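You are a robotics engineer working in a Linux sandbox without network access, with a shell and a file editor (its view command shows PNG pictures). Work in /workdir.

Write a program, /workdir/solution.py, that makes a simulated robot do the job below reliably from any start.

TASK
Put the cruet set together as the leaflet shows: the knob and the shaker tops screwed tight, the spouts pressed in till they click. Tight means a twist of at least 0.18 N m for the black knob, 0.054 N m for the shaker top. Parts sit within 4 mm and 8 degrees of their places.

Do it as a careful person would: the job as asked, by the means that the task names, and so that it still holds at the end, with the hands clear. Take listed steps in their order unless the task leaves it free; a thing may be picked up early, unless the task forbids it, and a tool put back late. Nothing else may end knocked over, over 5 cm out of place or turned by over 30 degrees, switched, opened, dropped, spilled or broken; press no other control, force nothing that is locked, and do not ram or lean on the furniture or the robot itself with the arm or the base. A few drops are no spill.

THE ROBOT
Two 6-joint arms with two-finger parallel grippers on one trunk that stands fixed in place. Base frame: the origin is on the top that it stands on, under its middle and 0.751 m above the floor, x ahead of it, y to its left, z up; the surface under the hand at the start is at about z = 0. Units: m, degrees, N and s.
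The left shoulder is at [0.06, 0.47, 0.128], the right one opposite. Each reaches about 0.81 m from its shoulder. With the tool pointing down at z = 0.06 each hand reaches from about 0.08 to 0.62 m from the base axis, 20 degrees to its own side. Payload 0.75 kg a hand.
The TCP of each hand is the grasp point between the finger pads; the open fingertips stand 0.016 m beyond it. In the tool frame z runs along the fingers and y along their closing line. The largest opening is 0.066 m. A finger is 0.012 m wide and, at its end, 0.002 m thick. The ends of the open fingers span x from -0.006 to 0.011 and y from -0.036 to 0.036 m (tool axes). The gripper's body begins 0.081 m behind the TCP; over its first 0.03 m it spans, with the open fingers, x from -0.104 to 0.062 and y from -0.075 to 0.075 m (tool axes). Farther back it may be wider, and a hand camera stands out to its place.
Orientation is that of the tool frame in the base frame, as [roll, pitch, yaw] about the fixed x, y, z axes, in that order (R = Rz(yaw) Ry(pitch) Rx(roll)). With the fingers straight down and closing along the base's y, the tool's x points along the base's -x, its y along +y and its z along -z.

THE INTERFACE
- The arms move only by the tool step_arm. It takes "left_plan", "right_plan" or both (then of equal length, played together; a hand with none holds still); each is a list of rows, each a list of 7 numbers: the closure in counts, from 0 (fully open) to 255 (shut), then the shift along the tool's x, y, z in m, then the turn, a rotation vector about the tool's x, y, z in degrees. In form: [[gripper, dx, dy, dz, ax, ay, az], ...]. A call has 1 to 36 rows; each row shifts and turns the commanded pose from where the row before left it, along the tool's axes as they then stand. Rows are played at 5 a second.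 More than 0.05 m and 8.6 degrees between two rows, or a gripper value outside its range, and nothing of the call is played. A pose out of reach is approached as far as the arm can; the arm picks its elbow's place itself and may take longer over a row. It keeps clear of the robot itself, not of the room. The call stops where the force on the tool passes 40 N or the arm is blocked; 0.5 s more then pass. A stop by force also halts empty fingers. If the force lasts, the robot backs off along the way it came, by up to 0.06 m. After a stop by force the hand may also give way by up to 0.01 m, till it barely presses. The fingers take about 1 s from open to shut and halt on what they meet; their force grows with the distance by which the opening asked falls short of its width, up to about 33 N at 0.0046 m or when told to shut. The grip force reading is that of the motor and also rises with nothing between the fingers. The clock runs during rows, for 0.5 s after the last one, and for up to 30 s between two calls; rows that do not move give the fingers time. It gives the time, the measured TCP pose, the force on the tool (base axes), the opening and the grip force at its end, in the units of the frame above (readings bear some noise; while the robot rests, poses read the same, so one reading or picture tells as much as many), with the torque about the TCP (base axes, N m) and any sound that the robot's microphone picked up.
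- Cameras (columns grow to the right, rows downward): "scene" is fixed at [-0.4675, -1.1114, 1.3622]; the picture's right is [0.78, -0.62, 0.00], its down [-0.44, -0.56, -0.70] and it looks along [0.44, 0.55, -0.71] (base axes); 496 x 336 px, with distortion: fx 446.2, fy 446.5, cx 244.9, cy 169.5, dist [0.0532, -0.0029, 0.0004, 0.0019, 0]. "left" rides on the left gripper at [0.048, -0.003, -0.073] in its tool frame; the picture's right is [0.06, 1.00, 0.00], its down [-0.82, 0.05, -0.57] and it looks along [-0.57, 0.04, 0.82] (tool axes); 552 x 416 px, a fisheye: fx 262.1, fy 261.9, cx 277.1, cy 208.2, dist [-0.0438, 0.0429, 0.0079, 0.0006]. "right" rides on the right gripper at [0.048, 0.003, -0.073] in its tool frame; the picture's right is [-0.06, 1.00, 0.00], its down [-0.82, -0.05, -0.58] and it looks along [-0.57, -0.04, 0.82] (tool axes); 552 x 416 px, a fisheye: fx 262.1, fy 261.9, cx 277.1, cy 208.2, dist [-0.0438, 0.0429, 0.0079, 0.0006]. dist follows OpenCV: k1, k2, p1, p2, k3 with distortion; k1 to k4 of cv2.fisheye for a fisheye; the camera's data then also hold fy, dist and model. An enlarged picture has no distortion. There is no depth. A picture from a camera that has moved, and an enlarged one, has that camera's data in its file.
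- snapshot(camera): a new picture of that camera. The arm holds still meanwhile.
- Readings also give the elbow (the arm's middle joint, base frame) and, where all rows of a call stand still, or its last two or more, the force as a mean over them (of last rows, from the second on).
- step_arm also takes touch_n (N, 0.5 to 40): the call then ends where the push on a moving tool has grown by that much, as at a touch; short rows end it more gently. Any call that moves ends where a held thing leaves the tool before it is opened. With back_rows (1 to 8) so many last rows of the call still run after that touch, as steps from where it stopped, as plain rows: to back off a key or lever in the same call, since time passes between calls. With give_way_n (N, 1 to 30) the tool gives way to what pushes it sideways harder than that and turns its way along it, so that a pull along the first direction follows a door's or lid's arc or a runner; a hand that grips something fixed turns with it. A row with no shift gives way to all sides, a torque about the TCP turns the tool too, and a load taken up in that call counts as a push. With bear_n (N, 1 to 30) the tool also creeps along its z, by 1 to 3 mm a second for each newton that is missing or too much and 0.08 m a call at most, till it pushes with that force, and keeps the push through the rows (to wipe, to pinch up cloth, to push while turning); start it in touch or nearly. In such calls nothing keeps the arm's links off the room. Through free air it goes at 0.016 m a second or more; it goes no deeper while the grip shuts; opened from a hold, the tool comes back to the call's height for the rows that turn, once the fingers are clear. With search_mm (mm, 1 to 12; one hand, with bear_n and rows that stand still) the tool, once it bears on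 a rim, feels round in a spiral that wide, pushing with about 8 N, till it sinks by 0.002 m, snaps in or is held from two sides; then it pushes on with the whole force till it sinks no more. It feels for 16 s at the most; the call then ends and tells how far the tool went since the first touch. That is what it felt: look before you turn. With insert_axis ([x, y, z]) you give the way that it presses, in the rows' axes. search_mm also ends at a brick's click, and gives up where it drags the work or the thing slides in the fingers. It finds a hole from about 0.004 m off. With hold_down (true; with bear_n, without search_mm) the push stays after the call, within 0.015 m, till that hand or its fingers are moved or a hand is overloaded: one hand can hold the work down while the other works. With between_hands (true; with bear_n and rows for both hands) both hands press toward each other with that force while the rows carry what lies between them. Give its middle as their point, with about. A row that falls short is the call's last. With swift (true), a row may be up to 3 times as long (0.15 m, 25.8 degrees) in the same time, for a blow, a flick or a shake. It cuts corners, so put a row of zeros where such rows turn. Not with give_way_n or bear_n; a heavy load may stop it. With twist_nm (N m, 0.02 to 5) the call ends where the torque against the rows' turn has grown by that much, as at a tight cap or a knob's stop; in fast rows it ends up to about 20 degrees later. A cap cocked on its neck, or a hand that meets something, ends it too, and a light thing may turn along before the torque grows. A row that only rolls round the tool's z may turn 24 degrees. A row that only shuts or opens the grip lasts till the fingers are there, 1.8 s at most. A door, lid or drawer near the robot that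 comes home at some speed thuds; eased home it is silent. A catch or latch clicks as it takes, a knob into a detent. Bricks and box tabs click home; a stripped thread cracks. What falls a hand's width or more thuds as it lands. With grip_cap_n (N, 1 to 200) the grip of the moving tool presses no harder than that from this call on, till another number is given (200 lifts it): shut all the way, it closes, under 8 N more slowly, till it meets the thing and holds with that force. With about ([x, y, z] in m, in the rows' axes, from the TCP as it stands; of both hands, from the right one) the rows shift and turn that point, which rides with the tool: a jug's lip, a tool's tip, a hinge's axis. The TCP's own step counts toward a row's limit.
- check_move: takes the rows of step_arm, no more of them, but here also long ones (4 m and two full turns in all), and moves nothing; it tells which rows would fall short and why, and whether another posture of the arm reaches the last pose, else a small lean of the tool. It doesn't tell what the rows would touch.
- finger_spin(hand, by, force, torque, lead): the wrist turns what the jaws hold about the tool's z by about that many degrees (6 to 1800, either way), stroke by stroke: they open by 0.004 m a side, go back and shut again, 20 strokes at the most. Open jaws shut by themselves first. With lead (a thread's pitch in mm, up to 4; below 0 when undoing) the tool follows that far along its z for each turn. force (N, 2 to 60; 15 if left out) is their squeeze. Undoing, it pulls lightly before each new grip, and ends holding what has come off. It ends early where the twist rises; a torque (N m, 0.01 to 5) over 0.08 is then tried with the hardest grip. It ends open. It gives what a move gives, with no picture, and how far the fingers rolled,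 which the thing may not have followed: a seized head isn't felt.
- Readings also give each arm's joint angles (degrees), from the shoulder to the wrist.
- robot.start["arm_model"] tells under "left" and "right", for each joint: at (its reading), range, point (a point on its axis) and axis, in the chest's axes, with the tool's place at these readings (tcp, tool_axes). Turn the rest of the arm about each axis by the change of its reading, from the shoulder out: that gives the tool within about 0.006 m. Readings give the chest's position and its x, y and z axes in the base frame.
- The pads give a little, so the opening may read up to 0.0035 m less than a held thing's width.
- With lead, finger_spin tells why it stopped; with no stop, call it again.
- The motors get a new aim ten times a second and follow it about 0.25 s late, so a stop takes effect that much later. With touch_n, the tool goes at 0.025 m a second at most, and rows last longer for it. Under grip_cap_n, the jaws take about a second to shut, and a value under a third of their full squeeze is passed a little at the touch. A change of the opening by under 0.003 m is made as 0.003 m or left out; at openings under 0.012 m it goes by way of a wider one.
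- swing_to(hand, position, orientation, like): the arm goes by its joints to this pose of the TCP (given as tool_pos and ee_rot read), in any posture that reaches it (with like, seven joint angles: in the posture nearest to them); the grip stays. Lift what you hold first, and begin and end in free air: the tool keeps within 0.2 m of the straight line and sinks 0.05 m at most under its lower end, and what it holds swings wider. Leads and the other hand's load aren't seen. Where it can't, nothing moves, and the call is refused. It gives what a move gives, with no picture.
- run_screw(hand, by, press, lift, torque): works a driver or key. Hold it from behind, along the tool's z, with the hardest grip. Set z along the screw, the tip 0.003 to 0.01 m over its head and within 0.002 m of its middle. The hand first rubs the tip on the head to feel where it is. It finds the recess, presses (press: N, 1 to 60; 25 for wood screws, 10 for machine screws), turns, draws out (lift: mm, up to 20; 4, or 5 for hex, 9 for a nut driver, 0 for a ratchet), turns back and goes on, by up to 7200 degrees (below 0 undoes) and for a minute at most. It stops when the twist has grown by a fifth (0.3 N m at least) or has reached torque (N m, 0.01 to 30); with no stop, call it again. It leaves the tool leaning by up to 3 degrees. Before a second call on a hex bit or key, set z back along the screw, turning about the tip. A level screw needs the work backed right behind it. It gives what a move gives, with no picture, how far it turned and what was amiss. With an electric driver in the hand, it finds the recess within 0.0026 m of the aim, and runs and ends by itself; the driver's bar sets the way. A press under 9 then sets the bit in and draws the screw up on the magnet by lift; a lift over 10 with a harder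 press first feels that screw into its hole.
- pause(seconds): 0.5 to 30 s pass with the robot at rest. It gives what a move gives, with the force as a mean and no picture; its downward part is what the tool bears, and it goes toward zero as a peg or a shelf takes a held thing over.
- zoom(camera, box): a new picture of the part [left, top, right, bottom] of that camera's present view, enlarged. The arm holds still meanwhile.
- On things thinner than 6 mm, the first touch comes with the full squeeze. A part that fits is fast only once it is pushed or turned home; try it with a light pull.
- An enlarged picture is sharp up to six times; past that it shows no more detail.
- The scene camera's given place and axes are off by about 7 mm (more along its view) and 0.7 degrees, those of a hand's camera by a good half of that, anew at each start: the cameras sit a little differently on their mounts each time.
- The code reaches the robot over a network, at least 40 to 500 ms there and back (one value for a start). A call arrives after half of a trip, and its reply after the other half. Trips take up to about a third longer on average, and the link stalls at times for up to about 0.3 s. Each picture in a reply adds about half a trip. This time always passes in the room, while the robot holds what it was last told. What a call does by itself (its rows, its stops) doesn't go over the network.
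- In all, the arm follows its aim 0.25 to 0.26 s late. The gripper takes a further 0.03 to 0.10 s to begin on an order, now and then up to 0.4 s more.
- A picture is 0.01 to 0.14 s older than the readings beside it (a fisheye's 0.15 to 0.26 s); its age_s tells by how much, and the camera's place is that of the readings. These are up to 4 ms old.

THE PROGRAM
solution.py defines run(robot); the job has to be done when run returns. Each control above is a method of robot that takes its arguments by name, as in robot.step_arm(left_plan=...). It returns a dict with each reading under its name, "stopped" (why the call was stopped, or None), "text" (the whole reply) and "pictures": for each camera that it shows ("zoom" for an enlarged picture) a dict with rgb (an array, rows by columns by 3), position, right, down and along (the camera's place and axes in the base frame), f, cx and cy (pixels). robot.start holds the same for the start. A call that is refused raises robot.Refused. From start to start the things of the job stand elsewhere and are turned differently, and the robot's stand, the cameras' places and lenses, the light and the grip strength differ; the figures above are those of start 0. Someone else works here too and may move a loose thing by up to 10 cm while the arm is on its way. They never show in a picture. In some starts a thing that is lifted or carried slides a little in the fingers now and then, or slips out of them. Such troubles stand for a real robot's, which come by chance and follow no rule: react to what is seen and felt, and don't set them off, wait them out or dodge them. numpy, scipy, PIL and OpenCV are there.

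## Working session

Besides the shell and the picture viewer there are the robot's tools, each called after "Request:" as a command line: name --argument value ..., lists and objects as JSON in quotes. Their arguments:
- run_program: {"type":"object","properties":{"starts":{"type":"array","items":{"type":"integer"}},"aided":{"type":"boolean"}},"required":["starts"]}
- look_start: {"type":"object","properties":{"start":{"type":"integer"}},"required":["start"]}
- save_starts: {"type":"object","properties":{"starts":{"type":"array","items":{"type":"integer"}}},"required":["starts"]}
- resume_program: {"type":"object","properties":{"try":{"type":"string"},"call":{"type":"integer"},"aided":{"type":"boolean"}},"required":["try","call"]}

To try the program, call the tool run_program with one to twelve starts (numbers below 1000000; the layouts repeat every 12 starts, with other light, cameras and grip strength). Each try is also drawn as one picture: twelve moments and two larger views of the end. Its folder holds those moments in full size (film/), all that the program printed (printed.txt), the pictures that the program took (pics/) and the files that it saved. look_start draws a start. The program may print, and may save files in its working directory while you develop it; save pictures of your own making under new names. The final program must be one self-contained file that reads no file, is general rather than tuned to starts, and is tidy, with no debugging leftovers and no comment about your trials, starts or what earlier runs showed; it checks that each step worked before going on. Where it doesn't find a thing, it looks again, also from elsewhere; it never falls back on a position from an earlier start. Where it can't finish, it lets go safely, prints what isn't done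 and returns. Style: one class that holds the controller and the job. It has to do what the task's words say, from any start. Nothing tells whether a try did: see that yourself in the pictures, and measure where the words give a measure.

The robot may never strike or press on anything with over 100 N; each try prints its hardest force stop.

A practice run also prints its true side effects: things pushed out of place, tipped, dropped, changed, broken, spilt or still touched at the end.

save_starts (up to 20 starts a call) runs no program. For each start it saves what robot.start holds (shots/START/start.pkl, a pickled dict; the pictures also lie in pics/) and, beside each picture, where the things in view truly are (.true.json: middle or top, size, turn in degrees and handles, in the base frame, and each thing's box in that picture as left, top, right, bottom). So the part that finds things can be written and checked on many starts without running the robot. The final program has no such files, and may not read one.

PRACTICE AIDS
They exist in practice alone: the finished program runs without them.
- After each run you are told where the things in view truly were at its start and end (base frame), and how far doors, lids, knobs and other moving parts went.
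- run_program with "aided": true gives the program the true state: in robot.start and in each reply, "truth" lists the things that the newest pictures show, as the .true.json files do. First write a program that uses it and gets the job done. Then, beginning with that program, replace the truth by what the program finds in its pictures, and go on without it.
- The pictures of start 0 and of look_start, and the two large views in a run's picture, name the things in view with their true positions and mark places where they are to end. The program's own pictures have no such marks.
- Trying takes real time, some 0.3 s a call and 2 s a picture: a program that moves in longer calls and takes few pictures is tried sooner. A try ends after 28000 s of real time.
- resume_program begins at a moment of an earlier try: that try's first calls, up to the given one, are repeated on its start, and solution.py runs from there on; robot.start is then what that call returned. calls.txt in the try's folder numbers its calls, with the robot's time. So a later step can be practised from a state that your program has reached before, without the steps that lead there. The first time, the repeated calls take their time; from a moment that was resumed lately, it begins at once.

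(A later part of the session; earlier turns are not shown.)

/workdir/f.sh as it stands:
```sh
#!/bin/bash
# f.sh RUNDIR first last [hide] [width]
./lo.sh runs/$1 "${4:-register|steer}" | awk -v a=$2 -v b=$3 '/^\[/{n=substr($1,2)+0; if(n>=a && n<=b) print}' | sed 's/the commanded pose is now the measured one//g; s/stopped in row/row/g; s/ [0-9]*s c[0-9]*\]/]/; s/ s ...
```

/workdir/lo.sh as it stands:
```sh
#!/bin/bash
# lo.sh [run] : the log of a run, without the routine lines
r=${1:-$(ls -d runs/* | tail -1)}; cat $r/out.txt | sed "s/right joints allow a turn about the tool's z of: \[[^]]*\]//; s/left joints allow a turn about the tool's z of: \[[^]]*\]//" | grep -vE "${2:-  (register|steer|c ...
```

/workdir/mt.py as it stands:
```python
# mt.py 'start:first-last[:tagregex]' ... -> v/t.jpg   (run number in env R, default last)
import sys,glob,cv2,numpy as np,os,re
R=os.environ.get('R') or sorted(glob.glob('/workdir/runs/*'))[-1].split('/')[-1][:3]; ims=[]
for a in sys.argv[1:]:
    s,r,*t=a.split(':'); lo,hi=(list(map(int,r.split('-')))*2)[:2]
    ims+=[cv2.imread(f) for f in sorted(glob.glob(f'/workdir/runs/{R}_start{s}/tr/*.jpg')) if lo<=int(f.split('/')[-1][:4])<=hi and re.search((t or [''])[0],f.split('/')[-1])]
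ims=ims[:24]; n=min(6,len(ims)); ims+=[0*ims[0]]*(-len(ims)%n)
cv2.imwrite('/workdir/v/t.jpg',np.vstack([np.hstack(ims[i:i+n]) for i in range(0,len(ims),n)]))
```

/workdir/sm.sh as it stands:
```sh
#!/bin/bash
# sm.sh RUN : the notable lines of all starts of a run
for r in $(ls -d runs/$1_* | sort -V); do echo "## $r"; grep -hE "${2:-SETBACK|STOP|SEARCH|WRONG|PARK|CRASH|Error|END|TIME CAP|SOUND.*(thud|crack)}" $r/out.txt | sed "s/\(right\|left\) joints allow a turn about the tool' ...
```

Request:
run_program --starts '[46,47,48,49,50,51]' --aided true

```text
start 46: the program ran to its end; ended at 2496 s after 1161 calls; force stops 0; side effects: none; picture: runs/053_start46/film.png
truly, at the start (base frame, m): cruet stand middle [0.253, -0.004, 0.091], turned 155.0 degrees; holed rack middle [0.376, 0.29, 0.036], turned -90.0 degrees; wooden stem middle [0.274, 0.39, 0.058], turned -90.0 degrees; white collar middle [0.269, 0.325, 0.015], turned -90.0 degrees; oil bottle middle [0.38, -0.264, 0.064], turned 164.0 degrees; vinegar bottle middle [0.354, -0.171, 0.064], turned 94.0 degrees; salt caster middle [0.499, -0.172, 0.018], turned -92.0 degrees; pepper caster middle [0.321, -0.283, 0.044], turned -175.0 degrees; sugar caster middle [0.309, -0.345, 0.044], turned -90.0 degrees; mustard pot middle [0.495, -0.289, 0.018], turned 84.0 degrees; blue liner middle [0.274, 0.19, 0.037], turned -90.0 degrees; mustard lid middle [0.209, 0.19, 0.018], turned -90.0 degrees; mustard dipper middle [0.219, -0.34, 0.05], turned -90.0 degrees; black knob middle [0.269, 0.26, 0.027], turned -90.0 degrees; pouring spout middle [0.261, -0.289, 0.022], turned 164.0 degrees; pouring spout middle [0.122, -0.288, 0.012], turned -54.0 degrees
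truly, at the end (base frame, m): cruet stand middle [0.267, 0.01, 0.091], turned -90.0 degrees; holed rack middle [0.267, 0.011, 0.04], turned -90.0 degrees; wooden stem middle [0.279, 0.011, 0.113], turned 93.0 degrees; white collar middle [0.279, 0.011, 0.166], turned -42.0 degrees; oil bottle middle [0.301, 0.082, 0.068], turned 55.0 degrees; vinegar bottle middle [0.302, -0.058, 0.068], turned -61.0 degrees; salt caster middle [0.228, 0.088, 0.048], turned -170.0 degrees; pepper caster middle [0.23, 0.038, 0.048], turned -154.0 degrees; sugar caster middle [0.228, -0.014, 0.048], turned -145.0 degrees; mustard pot middle [0.229, -0.067, 0.037], turned 27.0 degrees; blue liner middle [0.229, -0.066, 0.046], turned -106.0 degrees; mustard lid middle [0.229, -0.066, 0.074], turned -71.0 degrees; mustard dipper middle [0.229, -0.066, 0.078], turned -117.0 degrees; black knob middle [0.279, 0.01, 0.188], turned -69.0 degrees; pouring spout middle [0.302, -0.058, 0.134], turned -35.0 degrees; pouring spout middle [0.301, 0.082, 0.134], turned -173.0 degrees
Setback: the right arm cannot move straight there
Setback: the left arm was stopped: stopped in row 5 (left hand): the held thing left the tool; the commanded pose is now the measured one

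start 47: the program ran to its end; ended at 2247 s after 1129 calls; force stops 0; side effects: none; picture: runs/053_start47/film.png
truly, at the start (base frame, m): cruet stand middle [0.225, 0.011, 0.091], turned 20.0 degrees; holed rack middle [0.376, 0.29, 0.036], turned -90.0 degrees; wooden stem middle [0.274, 0.39, 0.058], turned -90.0 degrees; white collar middle [0.269, 0.325, 0.015], turned -90.0 degrees; oil bottle middle [0.399, -0.195, 0.064], turned -90.0 degrees; vinegar bottle middle [0.38, -0.363, 0.064], turned 177.0 degrees; salt caster middle [0.316, -0.159, 0.044], turned -160.0 degrees; pepper caster middle [0.335, -0.227, 0.044], turned -75.0 degrees; sugar caster middle [0.283, -0.326, 0.044], turned -7.0 degrees; mustard pot middle [0.398, -0.248, 0.033], turned 90.0 degrees; blue liner middle [0.413, 0.107, 0.014], turned 179.0 degrees; mustard lid middle [0.169, 0.165, 0.012], turned 59.0 degrees; mustard dipper middle [0.219, -0.34, 0.05], turned -90.0 degrees; black knob middle [0.258, 0.235, 0.027], turned 74.0 degrees; pouring spout middle [0.148, -0.219, 0.012], turned 122.0 degrees; pouring spout middle [0.157, -0.323, 0.012], turned -147.0 degrees
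truly, at the end (base frame, m): cruet stand middle [0.254, 0.013, 0.091], turned -93.0 degrees; holed rack middle [0.254, 0.012, 0.04], turned -93.0 degrees; wooden stem middle [0.266, 0.012, 0.113], turned 155.0 degrees; white collar middle [0.266, 0.012, 0.166], turned -57.0 degrees; oil bottle middle [0.292, 0.08, 0.068], turned 163.0 degrees; vinegar bottle middle [0.285, -0.059, 0.068], turned -151.0 degrees; salt caster middle [0.222, 0.092, 0.048], turned 24.0 degrees; pepper caster middle [0.217, 0.041, 0.048], turned -79.0 degrees; sugar caster middle [0.213, -0.01, 0.048], turned -3.0 degrees; mustard pot middle [0.211, -0.064, 0.037], turned 68.0 degrees; blue liner middle [0.212, -0.063, 0.046], turned -140.0 degrees; mustard lid middle [0.211, -0.064, 0.074], turned 111.0 degrees; mustard dipper middle [0.211, -0.065, 0.078], turned -39.0 degrees; black knob middle [0.266, 0.012, 0.188], turned -8.0 degrees; pouring spout middle [0.292, 0.08, 0.134], turned -92.0 degrees; pouring spout middle [0.285, -0.059, 0.134], turned 173.0 degrees
Setback: the right arm was stopped: stopped in row 10 (right hand): the held thing left the tool; the commanded pose is now the measured one

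start 48: the program ran to its end; ended at 3353 s after 1407 calls; force stops 1, the hardest at 40 N; side effects: none; picture: runs/053_start48/film.png
truly, at the start (base frame, m): cruet stand middle [0.282, 0.007, 0.091], turned -92.0 degrees; holed rack middle [0.376, 0.29, 0.036], turned -90.0 degrees; wooden stem middle [0.274, 0.39, 0.058], turned -90.0 degrees; white collar middle [0.269, 0.325, 0.015], turned -90.0 degrees; oil bottle middle [0.419, -0.165, 0.064], turned 56.0 degrees; vinegar bottle middle [0.437, -0.453, 0.022], turned -177.0 degrees; salt caster middle [0.339, -0.18, 0.044], turned -75.0 degrees; pepper caster middle [0.324, -0.256, 0.044], turned 153.0 degrees; sugar caster middle [0.12, -0.344, 0.018], turned -87.0 degrees; mustard pot middle [0.49, -0.246, 0.018], turned -88.0 degrees; blue liner middle [0.257, 0.211, 0.037], turned 113.0 degrees; mustard lid middle [0.205, 0.168, 0.018], turned -93.0 degrees; mustard dipper middle [0.219, -0.34, 0.05], turned -90.0 degrees; black knob middle [0.269, 0.26, 0.027], turned -90.0 degrees; pouring spout middle [0.285, -0.339, 0.022], turned -114.0 degrees; pouring spout middle [0.251, -0.241, 0.022], turned 102.0 degrees
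truly, at the end (base frame, m): cruet stand middle [0.259, 0.011, 0.091], turned -91.0 degrees; holed rack middle [0.259, 0.01, 0.04], turned -91.0 degrees; wooden stem middle [0.271, 0.01, 0.113], turned 152.0 degrees; white collar middle [0.271, 0.01, 0.166], turned -170.0 degrees; oil bottle middle [0.294, 0.079, 0.068], turned -7.0 degrees; vinegar bottle middle [0.292, -0.06, 0.068], turned -48.0 degrees; salt caster middle [0.222, 0.09, 0.048], turned 102.0 degrees; pepper caster middle [0.222, 0.038, 0.048], turned 144.0 degrees; sugar caster middle [0.219, -0.014, 0.048], turned -69.0 degrees; mustard pot middle [0.22, -0.067, 0.037], turned -79.0 degrees; blue liner middle [0.221, -0.067, 0.048], turned 26.0 degrees; mustard lid middle [0.221, -0.067, 0.076], turned -135.0 degrees; mustard dipper middle [0.221, -0.068, 0.08], turned -46.0 degrees; black knob middle [0.271, 0.011, 0.188], turned -71.0 degrees; pouring spout middle [0.292, -0.06, 0.134], turned -139.0 degrees; pouring spout middle [0.294, 0.079, 0.134], turned -40.0 degrees
Setback: the right arm was stopped: stopped in row 6 (right hand): the held thing left the tool; the commanded pose is now the measured one
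Setback: the right arm was stopped: stopped in row 8 (right hand): the held thing left the tool; the commanded pose is now the measured one
Setback: the top 3 does not sit in its place
Setback: the left arm was stopped: stopped in row 3 (left hand): the force on the tool passed its limit at 40 N (the readings are from after the stop); the commanded pose is now the measured one
Setback: the lid does not sit in its place
Setback: the right arm was stopped: None

start 49: the program ran to its end; ended at 2479 s after 1195 calls; force stops 0; side effects: none; picture: runs/053_start49/film.png
truly, at the start (base frame, m): cruet stand middle [0.335, -0.004, 0.091], turned -163.0 degrees; holed rack middle [0.376, 0.29, 0.036], turned -90.0 degrees; wooden stem middle [0.274, 0.39, 0.058], turned -90.0 degrees; white collar middle [0.269, 0.325, 0.015], turned -90.0 degrees; oil bottle middle [0.353, -0.172, 0.064], turned -134.0 degrees; vinegar bottle middle [0.418, -0.348, 0.064], turned 60.0 degrees; salt caster middle [0.271, -0.201, 0.044], turned 145.0 degrees; pepper caster middle [0.309, -0.27, 0.044], turned -90.0 degrees; sugar caster middle [0.299, -0.336, 0.044], turned -114.0 degrees; mustard pot middle [0.365, -0.278, 0.033], turned -49.0 degrees; blue liner middle [0.256, 0.185, 0.037], turned -23.0 degrees; mustard lid middle [0.171, 0.198, 0.013], turned -78.0 degrees; mustard dipper middle [0.219, -0.34, 0.05], turned -90.0 degrees; black knob middle [0.269, 0.26, 0.027], turned -90.0 degrees; pouring spout middle [0.177, -0.253, 0.022], turned -141.0 degrees; pouring spout middle [0.132, -0.282, 0.012], turned 179.0 degrees
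truly, at the end (base frame, m): cruet stand middle [0.25, 0.014, 0.091], turned -98.0 degrees; holed rack middle [0.249, 0.014, 0.04], turned -98.0 degrees; wooden stem middle [0.262, 0.013, 0.113], turned 152.0 degrees; white collar middle [0.262, 0.013, 0.166], turned 165.0 degrees; oil bottle middle [0.294, 0.078, 0.068], turned -175.0 degrees; vinegar bottle middle [0.275, -0.06, 0.068], turned 151.0 degrees; salt caster middle [0.221, 0.097, 0.048], turned -145.0 degrees; pepper caster middle [0.214, 0.046, 0.048], turned -58.0 degrees; sugar caster middle [0.208, -0.006, 0.048], turned -109.0 degrees; mustard pot middle [0.2, -0.057, 0.037], turned -142.0 degrees; blue liner middle [0.2, -0.056, 0.046], turned -32.0 degrees; mustard lid middle [0.199, -0.056, 0.074], turned 171.0 degrees; mustard dipper middle [0.198, -0.055, 0.078], turned 75.0 degrees; black knob middle [0.262, 0.012, 0.188], turned -71.0 degrees; pouring spout middle [0.275, -0.06, 0.134], turned -56.0 degrees; pouring spout middle [0.294, 0.078, 0.134], turned -57.0 degrees
Setback: the dipper does not sit in its place

start 50: the program ran to its end; ended at 4387 s after 1673 calls; force stops 0; side effects: none; picture: runs/053_start50/film.png
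truly, at the start (base frame, m): cruet stand middle [0.31, -0.005, 0.091], turned -91.0 degrees; holed rack middle [0.376, 0.29, 0.036], turned -90.0 degrees; wooden stem middle [0.274, 0.39, 0.058], turned -90.0 degrees; white collar middle [0.269, 0.325, 0.015], turned -90.0 degrees; oil bottle middle [0.429, -0.174, 0.064], turned -40.0 degrees; vinegar bottle middle [0.374, -0.46, 0.022], turned 4.0 degrees; salt caster middle [0.442, -0.348, 0.044], turned 52.0 degrees; pepper caster middle [0.309, -0.27, 0.044], turned -90.0 degrees; sugar caster middle [0.309, -0.345, 0.044], turned -90.0 degrees; mustard pot middle [0.343, -0.174, 0.033], turned 115.0 degrees; blue liner middle [0.245, 0.178, 0.037], turned 74.0 degrees; mustard lid middle [0.169, 0.148, 0.009], turned 55.0 degrees; mustard dipper middle [0.219, -0.34, 0.05], turned -90.0 degrees; black knob middle [0.269, 0.26, 0.027], turned -90.0 degrees; pouring spout middle [0.257, -0.276, 0.022], turned 70.0 degrees; pouring spout middle [0.146, -0.35, 0.012], turned 167.0 degrees
truly, at the end (base frame, m): cruet stand middle [0.265, 0.018, 0.091], turned -104.0 degrees; holed rack middle [0.265, 0.018, 0.04], turned -103.0 degrees; wooden stem middle [0.277, 0.015, 0.113], turned 148.0 degrees; white collar middle [0.277, 0.014, 0.166], turned -41.0 degrees; oil bottle middle [0.316, 0.079, 0.068], turned 1.0 degrees; vinegar bottle middle [0.283, -0.057, 0.068], turned 55.0 degrees; salt caster middle [0.247, 0.102, 0.048], turned -66.0 degrees; pepper caster middle [0.233, 0.053, 0.048], turned -62.0 degrees; sugar caster middle [0.222, 0.002, 0.048], turned -41.0 degrees; mustard pot middle [0.21, -0.049, 0.037], turned 21.0 degrees; blue liner middle [0.21, -0.048, 0.046], turned 57.0 degrees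; mustard lid middle [0.209, -0.048, 0.074], turned -105.0 degrees; mustard dipper middle [0.055, -0.012, 0.022], turned 141.0 degrees; black knob middle [0.277, 0.015, 0.188], turned 174.0 degrees; pouring spout middle [0.283, -0.057, 0.134], turned -134.0 degrees; pouring spout middle [0.316, 0.079, 0.134], turned 95.0 degrees
Setback: the dipper does not sit in its place
Setback: the dipper is nowhere to be seen
Setback: the dipper is nowhere to be seen
Setback: there is no way to grip the dipper
Setback: the dipper is nowhere to be seen
Setback: the dipper is nowhere to be seen
Giving up (too many setbacks). Not in place: dipper.

start 51: the program ran to its end; ended at 2465 s after 1159 calls; force stops 0; side effects: none; picture: runs/053_start51/film.png
truly, at the start (base frame, m): cruet stand middle [0.277, -0.002, 0.091], turned -177.0 degrees; holed rack middle [0.376, 0.29, 0.036], turned -90.0 degrees; wooden stem middle [0.274, 0.39, 0.058], turned -90.0 degrees; white collar middle [0.261, 0.338, 0.015], turned 42.0 degrees; oil bottle middle [0.344, -0.281, 0.064], turned -106.0 degrees; vinegar bottle middle [0.399, -0.345, 0.064], turned -90.0 degrees; salt caster middle [0.33, -0.18, 0.044], turned -137.0 degrees; pepper caster middle [0.432, -0.258, 0.044], turned 62.0 degrees; sugar caster middle [0.131, -0.326, 0.018], turned -92.0 degrees; mustard pot middle [0.337, -0.36, 0.033], turned -9.0 degrees; blue liner middle [0.272, 0.204, 0.037], turned -39.0 degrees; mustard lid middle [0.21, 0.163, 0.018], turned 120.0 degrees; mustard dipper middle [0.219, -0.34, 0.05], turned -90.0 degrees; black knob middle [0.269, 0.26, 0.027], turned -90.0 degrees; pouring spout middle [0.169, -0.245, 0.013], turned -130.0 degrees; pouring spout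 middle [0.252, -0.21, 0.022], turned 87.0 degrees
truly, at the end (base frame, m): cruet stand middle [0.257, 0.013, 0.091], turned -107.0 degrees; holed rack middle [0.256, 0.013, 0.04], turned -107.0 degrees; wooden stem middle [0.268, 0.009, 0.113], turned 136.0 degrees; white collar middle [0.268, 0.009, 0.166], turned 62.0 degrees; oil bottle middle [0.311, 0.07, 0.068], turned 64.0 degrees; vinegar bottle middle [0.27, -0.065, 0.068], turned 3.0 degrees; salt caster middle [0.243, 0.099, 0.048], turned -19.0 degrees; pepper caster middle [0.228, 0.049, 0.048], turned -82.0 degrees; sugar caster middle [0.213, 0.0, 0.048], turned -48.0 degrees; mustard pot middle [0.198, -0.053, 0.037], turned -119.0 degrees; blue liner middle [0.199, -0.052, 0.046], turned -120.0 degrees; mustard lid middle [0.199, -0.052, 0.074], turned 87.0 degrees; mustard dipper middle [0.198, -0.053, 0.078], turned -39.0 degrees; black knob middle [0.268, 0.009, 0.188], turned -93.0 degrees; pouring spout middle [0.27, -0.065, 0.134], turned -168.0 degrees; pouring spout middle [0.311, 0.07, 0.134], turned -93.0 degrees
Setback: the rack does not go into its place
```

```bash
cd /workdir; ./sm.sh 053 'SETBACK|SEARCH|WRONG|PARK|CRASH|Error|END|TIME CAP|SLID|SOUND.*(thud|crack)' 150 16; grep -h -A60 '===== knob' runs/053_start4[678]/out.txt | grep strokes | cut -c1-90
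```

```text
## runs/053_start46
[93 255s c68]   SLID stand [ 6.7  7.9 -0.2] [ -0.4  -0.1 -58.2] TRUE [ 5.9 -6.9 -2.3] tilt 5
[98 268s c70] SETBACK the right arm cannot move straight there @ place_stand>set_down>release>move_straight>straight_path
[246 575s c94]   SLID knob [ 0.2  0.3 -4.1] [ 0.2 -0.   0.1] TRUE [ 3.5 -3.4  0.8] tilt 0
[770 1678s c154] SETBACK the left arm was stopped: stopped in row 5 (left hand): the held thing left the tool; the commanded pose is now the measured 
[783 1707s c156] SEARCH ['top 2']
[1018 2209s c180]   SLID pot [ 1.9  1.  -3. ] [ 0.9 -0.7 -0.2] TRUE [ 4.7 -3.4  0.5] tilt 2
[1161 2495s c200] END fitted 18 
## runs/053_start47
[75 176s c60] SEARCH ['pot']
[492 1006s c454] SOUND thud
[492 1006s c454] SETBACK the right arm was stopped: stopped in row 10 (right hand): the held thing left the tool; the commanded pose is now the measur
[505 1029s c456] SEARCH ['spout 1']
[643 1302s c480]   SLID pepper [  0.1  -0.8 -15.1] [-0.3 -0.6 -0. ] TRUE [-5.4  0.8 -0. ] tilt 1
[1129 2247s c530] END fitted 18 top 1 [-31, 297, -62] t0; top 2 [-28, 349, -62] t0; top 3 [-26, 401, -62] t0
## runs/053_start48
[461 1113s c103] SETBACK the right arm was stopped: stopped in row 6 (right hand): the held thing left the tool; the commanded pose is now the measure
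[484 1168s c107] SETBACK the right arm was stopped: stopped in row 8 (right hand): the held thing left the tool; the commanded pose is now the measure
[497 1196s c110] SEARCH ['vinegar']
[1062 2501s c167] SETBACK the top 3 does not sit in its place @ fit_part
[1210 2852s c183] SETBACK the left arm was stopped: stopped in row 3 (left hand): the force on the tool passed its limit at 40 N (the readings are fro
[1273 3011s c193] SETBACK the lid does not sit in its place @ fit_part
[1289 3057s c196] SEARCH ['lid']
[1317 3136s c204] SETBACK the right arm was stopped: None @ fit_part>put_in>fetch>pick>pick>lift_out>move_straight>follow
[1329 3178s c206]   SLID lid [-1.4  2.5 -0.7] [10.1  4.8  3.4] TRUE [5.1 0.8 0.1] tilt 32
[1407 3353s c214] END fitted 18 liner [1, -1, 3] t2; lid [1, -1, 3] t2; dipper [1, -2, 3] t2
## runs/053_start49
[523 1064s c122] SEARCH ['salt']
[1062 2179s c184]   SLID dipper [  6.   -2.7 -10.1] [-0.8 -1.6 -0. ] TRUE [-10.5   1.3  10.3] tilt 1
[1083 2211s c185] SOUND thud
[1092 2238s c187] SETBACK the dipper does not sit in its place @ fit_part
[1105 2269s c191] SEARCH ['dipper']
[1195 2479s c216] END fitted 18 top 2 [5, 52, 0] t0; top 3 [12, 103, 0] t0; lid [-3, 2, 1] t0; dipper [-4, 3, 1] t0
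## runs/053_start50
[1101 2558s c194]   SLID dipper [ 6.3 -2.8 -8.3] [-1.1 -2.4 -0. ] TRUE [-5.1  0.5  8.6] tilt 3
[1125 2606s c195] SOUND thud
[1130 2619s c196] SETBACK the dipper does not sit in its place @ fit_part
[1143 2655s c201] SEARCH ['dipper']
[1237 2963s c281] SETBACK the dipper is nowhere to be seen @ fit_part>find_part>locate
[1243 2992s c282] SEARCH ['dipper']
[1348 3329s c354] SETBACK the dipper is nowhere to be seen @ fit_part>find_part>locate
[1353 3354s c356] SEARCH ['dipper']
[1462 3693s c421] SETBACK there is no way to grip the dipper @ fit_part>put_in>fetch>first_grasp
[1468 3712s c423] SEARCH ['dipper']
[1568 4035s c497] SETBACK the dipper is nowhere to be seen @ fit_part>find_part>locate
[1574 4064s c499] SEARCH ['dipper']
[1671 4369s c571] SETBACK the dipper is nowhere to be seen @ fit_part>find_part>locate
[1673 4387s c572] END fitted 17 
## runs/053_start51
[151 362s c77] SETBACK the rack does not go into its place @ fit_part>put_in>feed
[1133 2413s c187]   SLID dipper [ 4.1 -1.5 -5.1] [-1.4 -4.8 -0. ] TRUE [-9.6 -1.7  5.4] tilt 4
[1159 2465s c189] END fitted 18 top 1 [-92, 214, -72] t0; top 2 [-77, 264, -72] t0; top 3 [-62, 314, -72] t0; pot [0, -3, 0] t0; dipper [0, -3, 1] t0
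[260 608s c96]   strokes left lean 15 h 19 touch 14 stroke 205
[269 568s c93]   strokes left lean 15 h 19 touch 14 stroke 210
[264 666s c88]   strokes left lean 15 h 22 touch 15 stroke 205
```

```bash
cd /workdir; ./f.sh 053_start50 1090 1131 'steer|register' 140; R=053 python3 mt.py '50:1099-1112' '49:1062-1072' '51:1133-1143'
```

```text
[1091]    inspect dipper merit 0.57 lead 76.86 sup 0.92 d [-0.4  1.  -1.3] tilt 0 TRUE [-2.  -2.3  0.7] tilt 0
[1091] pick dipper right lean 15 h 38 touch 10 merit 2.56 at [ 221.  -337.7   28.6] z [ 0.4 -2.6 -9.7]
[1094]    reach_for dipper sup 0.75 n 31 d [-0.2 -0.7  0. ] rot [0.  0.1 0. ]
[1099]    check_grip dipper sup 0.53 n 26 d [ 0.3 -0.2 -0.2] rot [-0.7 -0.2 -0.1]
[1099]   width 13.6 force 19.6
[1101]    check_grip dipper sup 0.43 n 26 d [ 0.6  0.  -0. ] rot [-0.  -0.1 -0. ]
[1101]   SLID dipper [ 6.3 -2.8 -8.3] [-1.1 -2.4 -0. ] TRUE [-5.1  0.5  8.6] tilt 3
[1103]    sight_in dipper sup 0.70 n 31 d [-0.3 -2.4  0.3] rot [-0.6  0.  -0. ]
[1105]    sight_in dipper sup 0.48 n 88 d [ 1.5 -3.  -2.7] rot [-0.3  0.4  0. ]
[1109]   lower to 20.3 short 1.5 off [-0.3  0.4] F [-0.4, -0.3, 1.1]
[1110]   lower to 15.5 short 1.7 off [-0.2  0.4] F [0.0, 0.8, 0.8]
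[1124]   pressed False sank 33.1 to -15.9 14
[1125] SOUND thud
[1128]    see_in_seat dipper sup 0.24 n 20 d [ 0.6 -0.  -5.2] rot [0.  0.9 0. ]
[1130]    see_in_seat dipper sup 0.34 n 39 d [ 0.4  1.5 -4.3] rot [-1.5  0.7  0. ]
[1130]   seen height inf
[1130] SETBACK the dipper does not sit in its place @ fit_part
```

View /workdir/v/t.jpg

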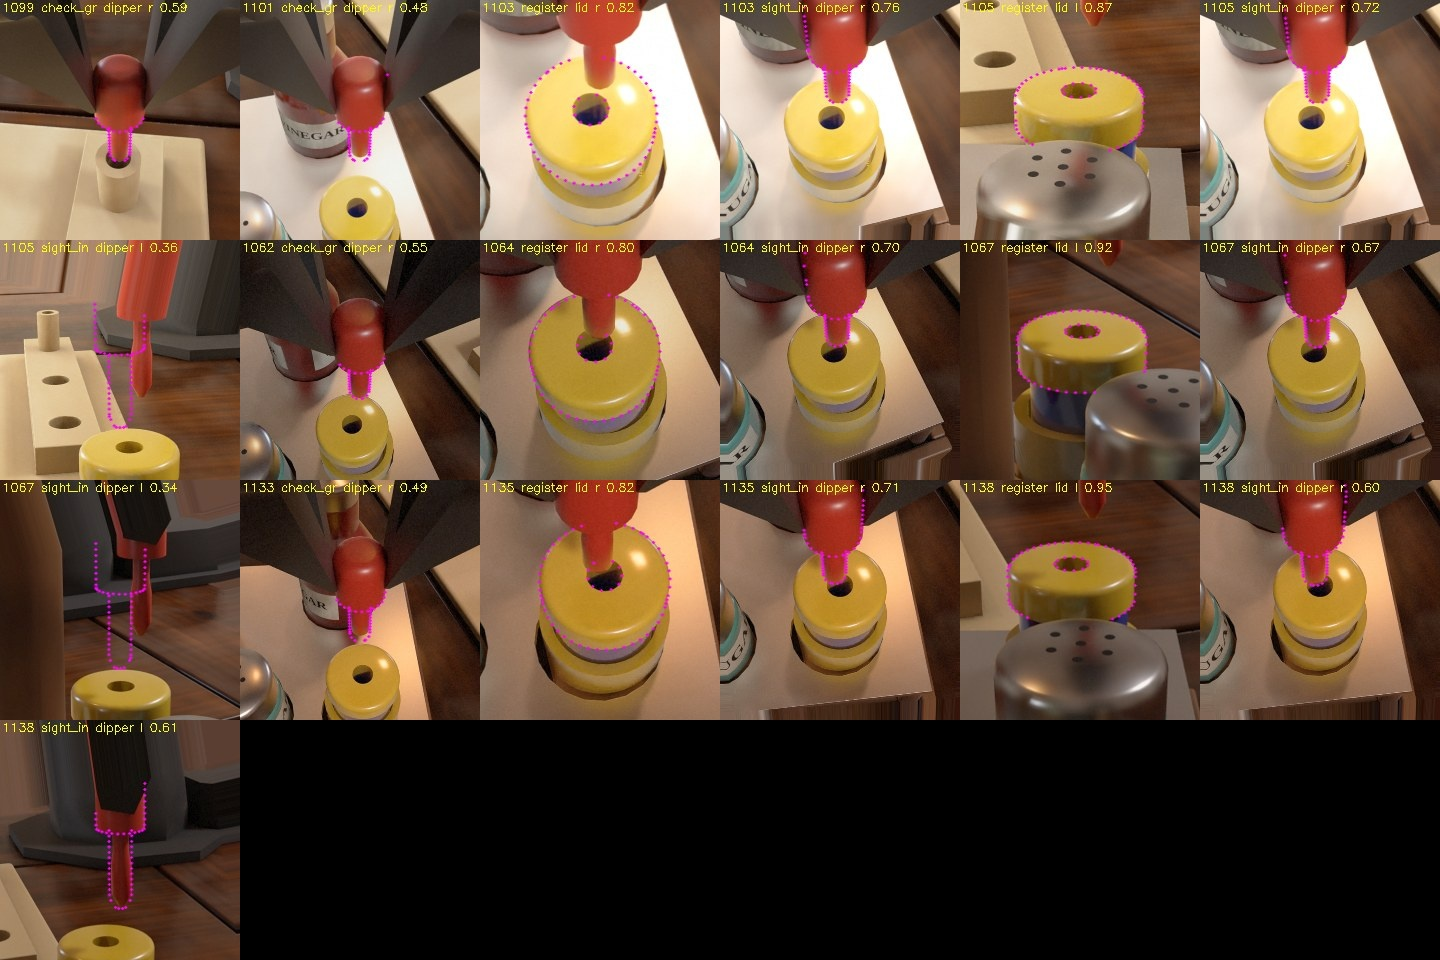

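```bash
cd /workdir; ls; wc -l src/*.py; cat xf.py; cat mk.sh
```

```text
__pycache__
cal1.py
cam.py
conv.py
dev.py
dev2.py
devlib.py
dumplog.py
e1.py
e2.py
e3.py
e4.py
e5.py
e6.py
e7.py
ed.py
f.sh
fitq.py
kin.py
lagfit.py
lib.py
lo.sh
mk.sh
mkres.py
mksv.py
mont.py
mt.py
pics
rect.py
runs
sfm.py
shots
sm.sh
solution.py
src
src_bak1
src_bak2
src_bak3
src_bak4
src_bak5
src_old
st_insp.py
start0
sv
t1.py
t_a.py
t_att.py
t_b.py
t_balls.py
t_c.py
t_cal.py
t_cal2.py
t_cal3.py
t_cal4.py
t_cg.py
t_cg2.py
t_col.py
t_dim.py
t_dry.py
t_fit.py
t_fit2.py
t_flip.py
t_g.py
t_inv.py
t_inv0.py
t_k.py
t_l.py
t_m.py
t_map.py
t_map2.py
t_map3.py
t_o2.py
t_opt.py
t_opt2.py
t_ortho.py
t_plan.py
t_prof.py
t_r.py
t_s2.py
t_shots.py
t_sp.py
t_survey.py
t_top.py
t_tr.py
t_v.py
t_votes.py
t_x.py
tr.py
v
x1.py
x2.py
x3.py
x4.py
x5.py
xf.py
xl.py
xp.py
xr.py
   197 src/a_head.py
   120 src/a_world.py
   338 src/a_x_shapes.py
   433 src/b_motion.py
   144 src/c_calib.py
   247 src/c_vision.py
   236 src/c_where.py
    74 src/d_survey.py
   106 src/e_grasp.py
   441 src/f_handle.py
   101 src/g_screw.py
   194 src/h_job.py
     4 src/z_run.py
  2635 total
if os.getcwd()[-2:] in ('46', '47', '48'): THREADS['knob'].leans = (-30, -15, 15, 30)
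run = harness(Dev.assemble)
#!/bin/bash
# mk.sh [experiment.py] [checkpoint]
cd /workdir; cat src/[a-y]*.py dev.py $1 > solution.py
if [ -n "$2" ]; then realpath $2 > resume.txt; else rm -f resume.txt; fi
python3 -m py_compile solution.py
```

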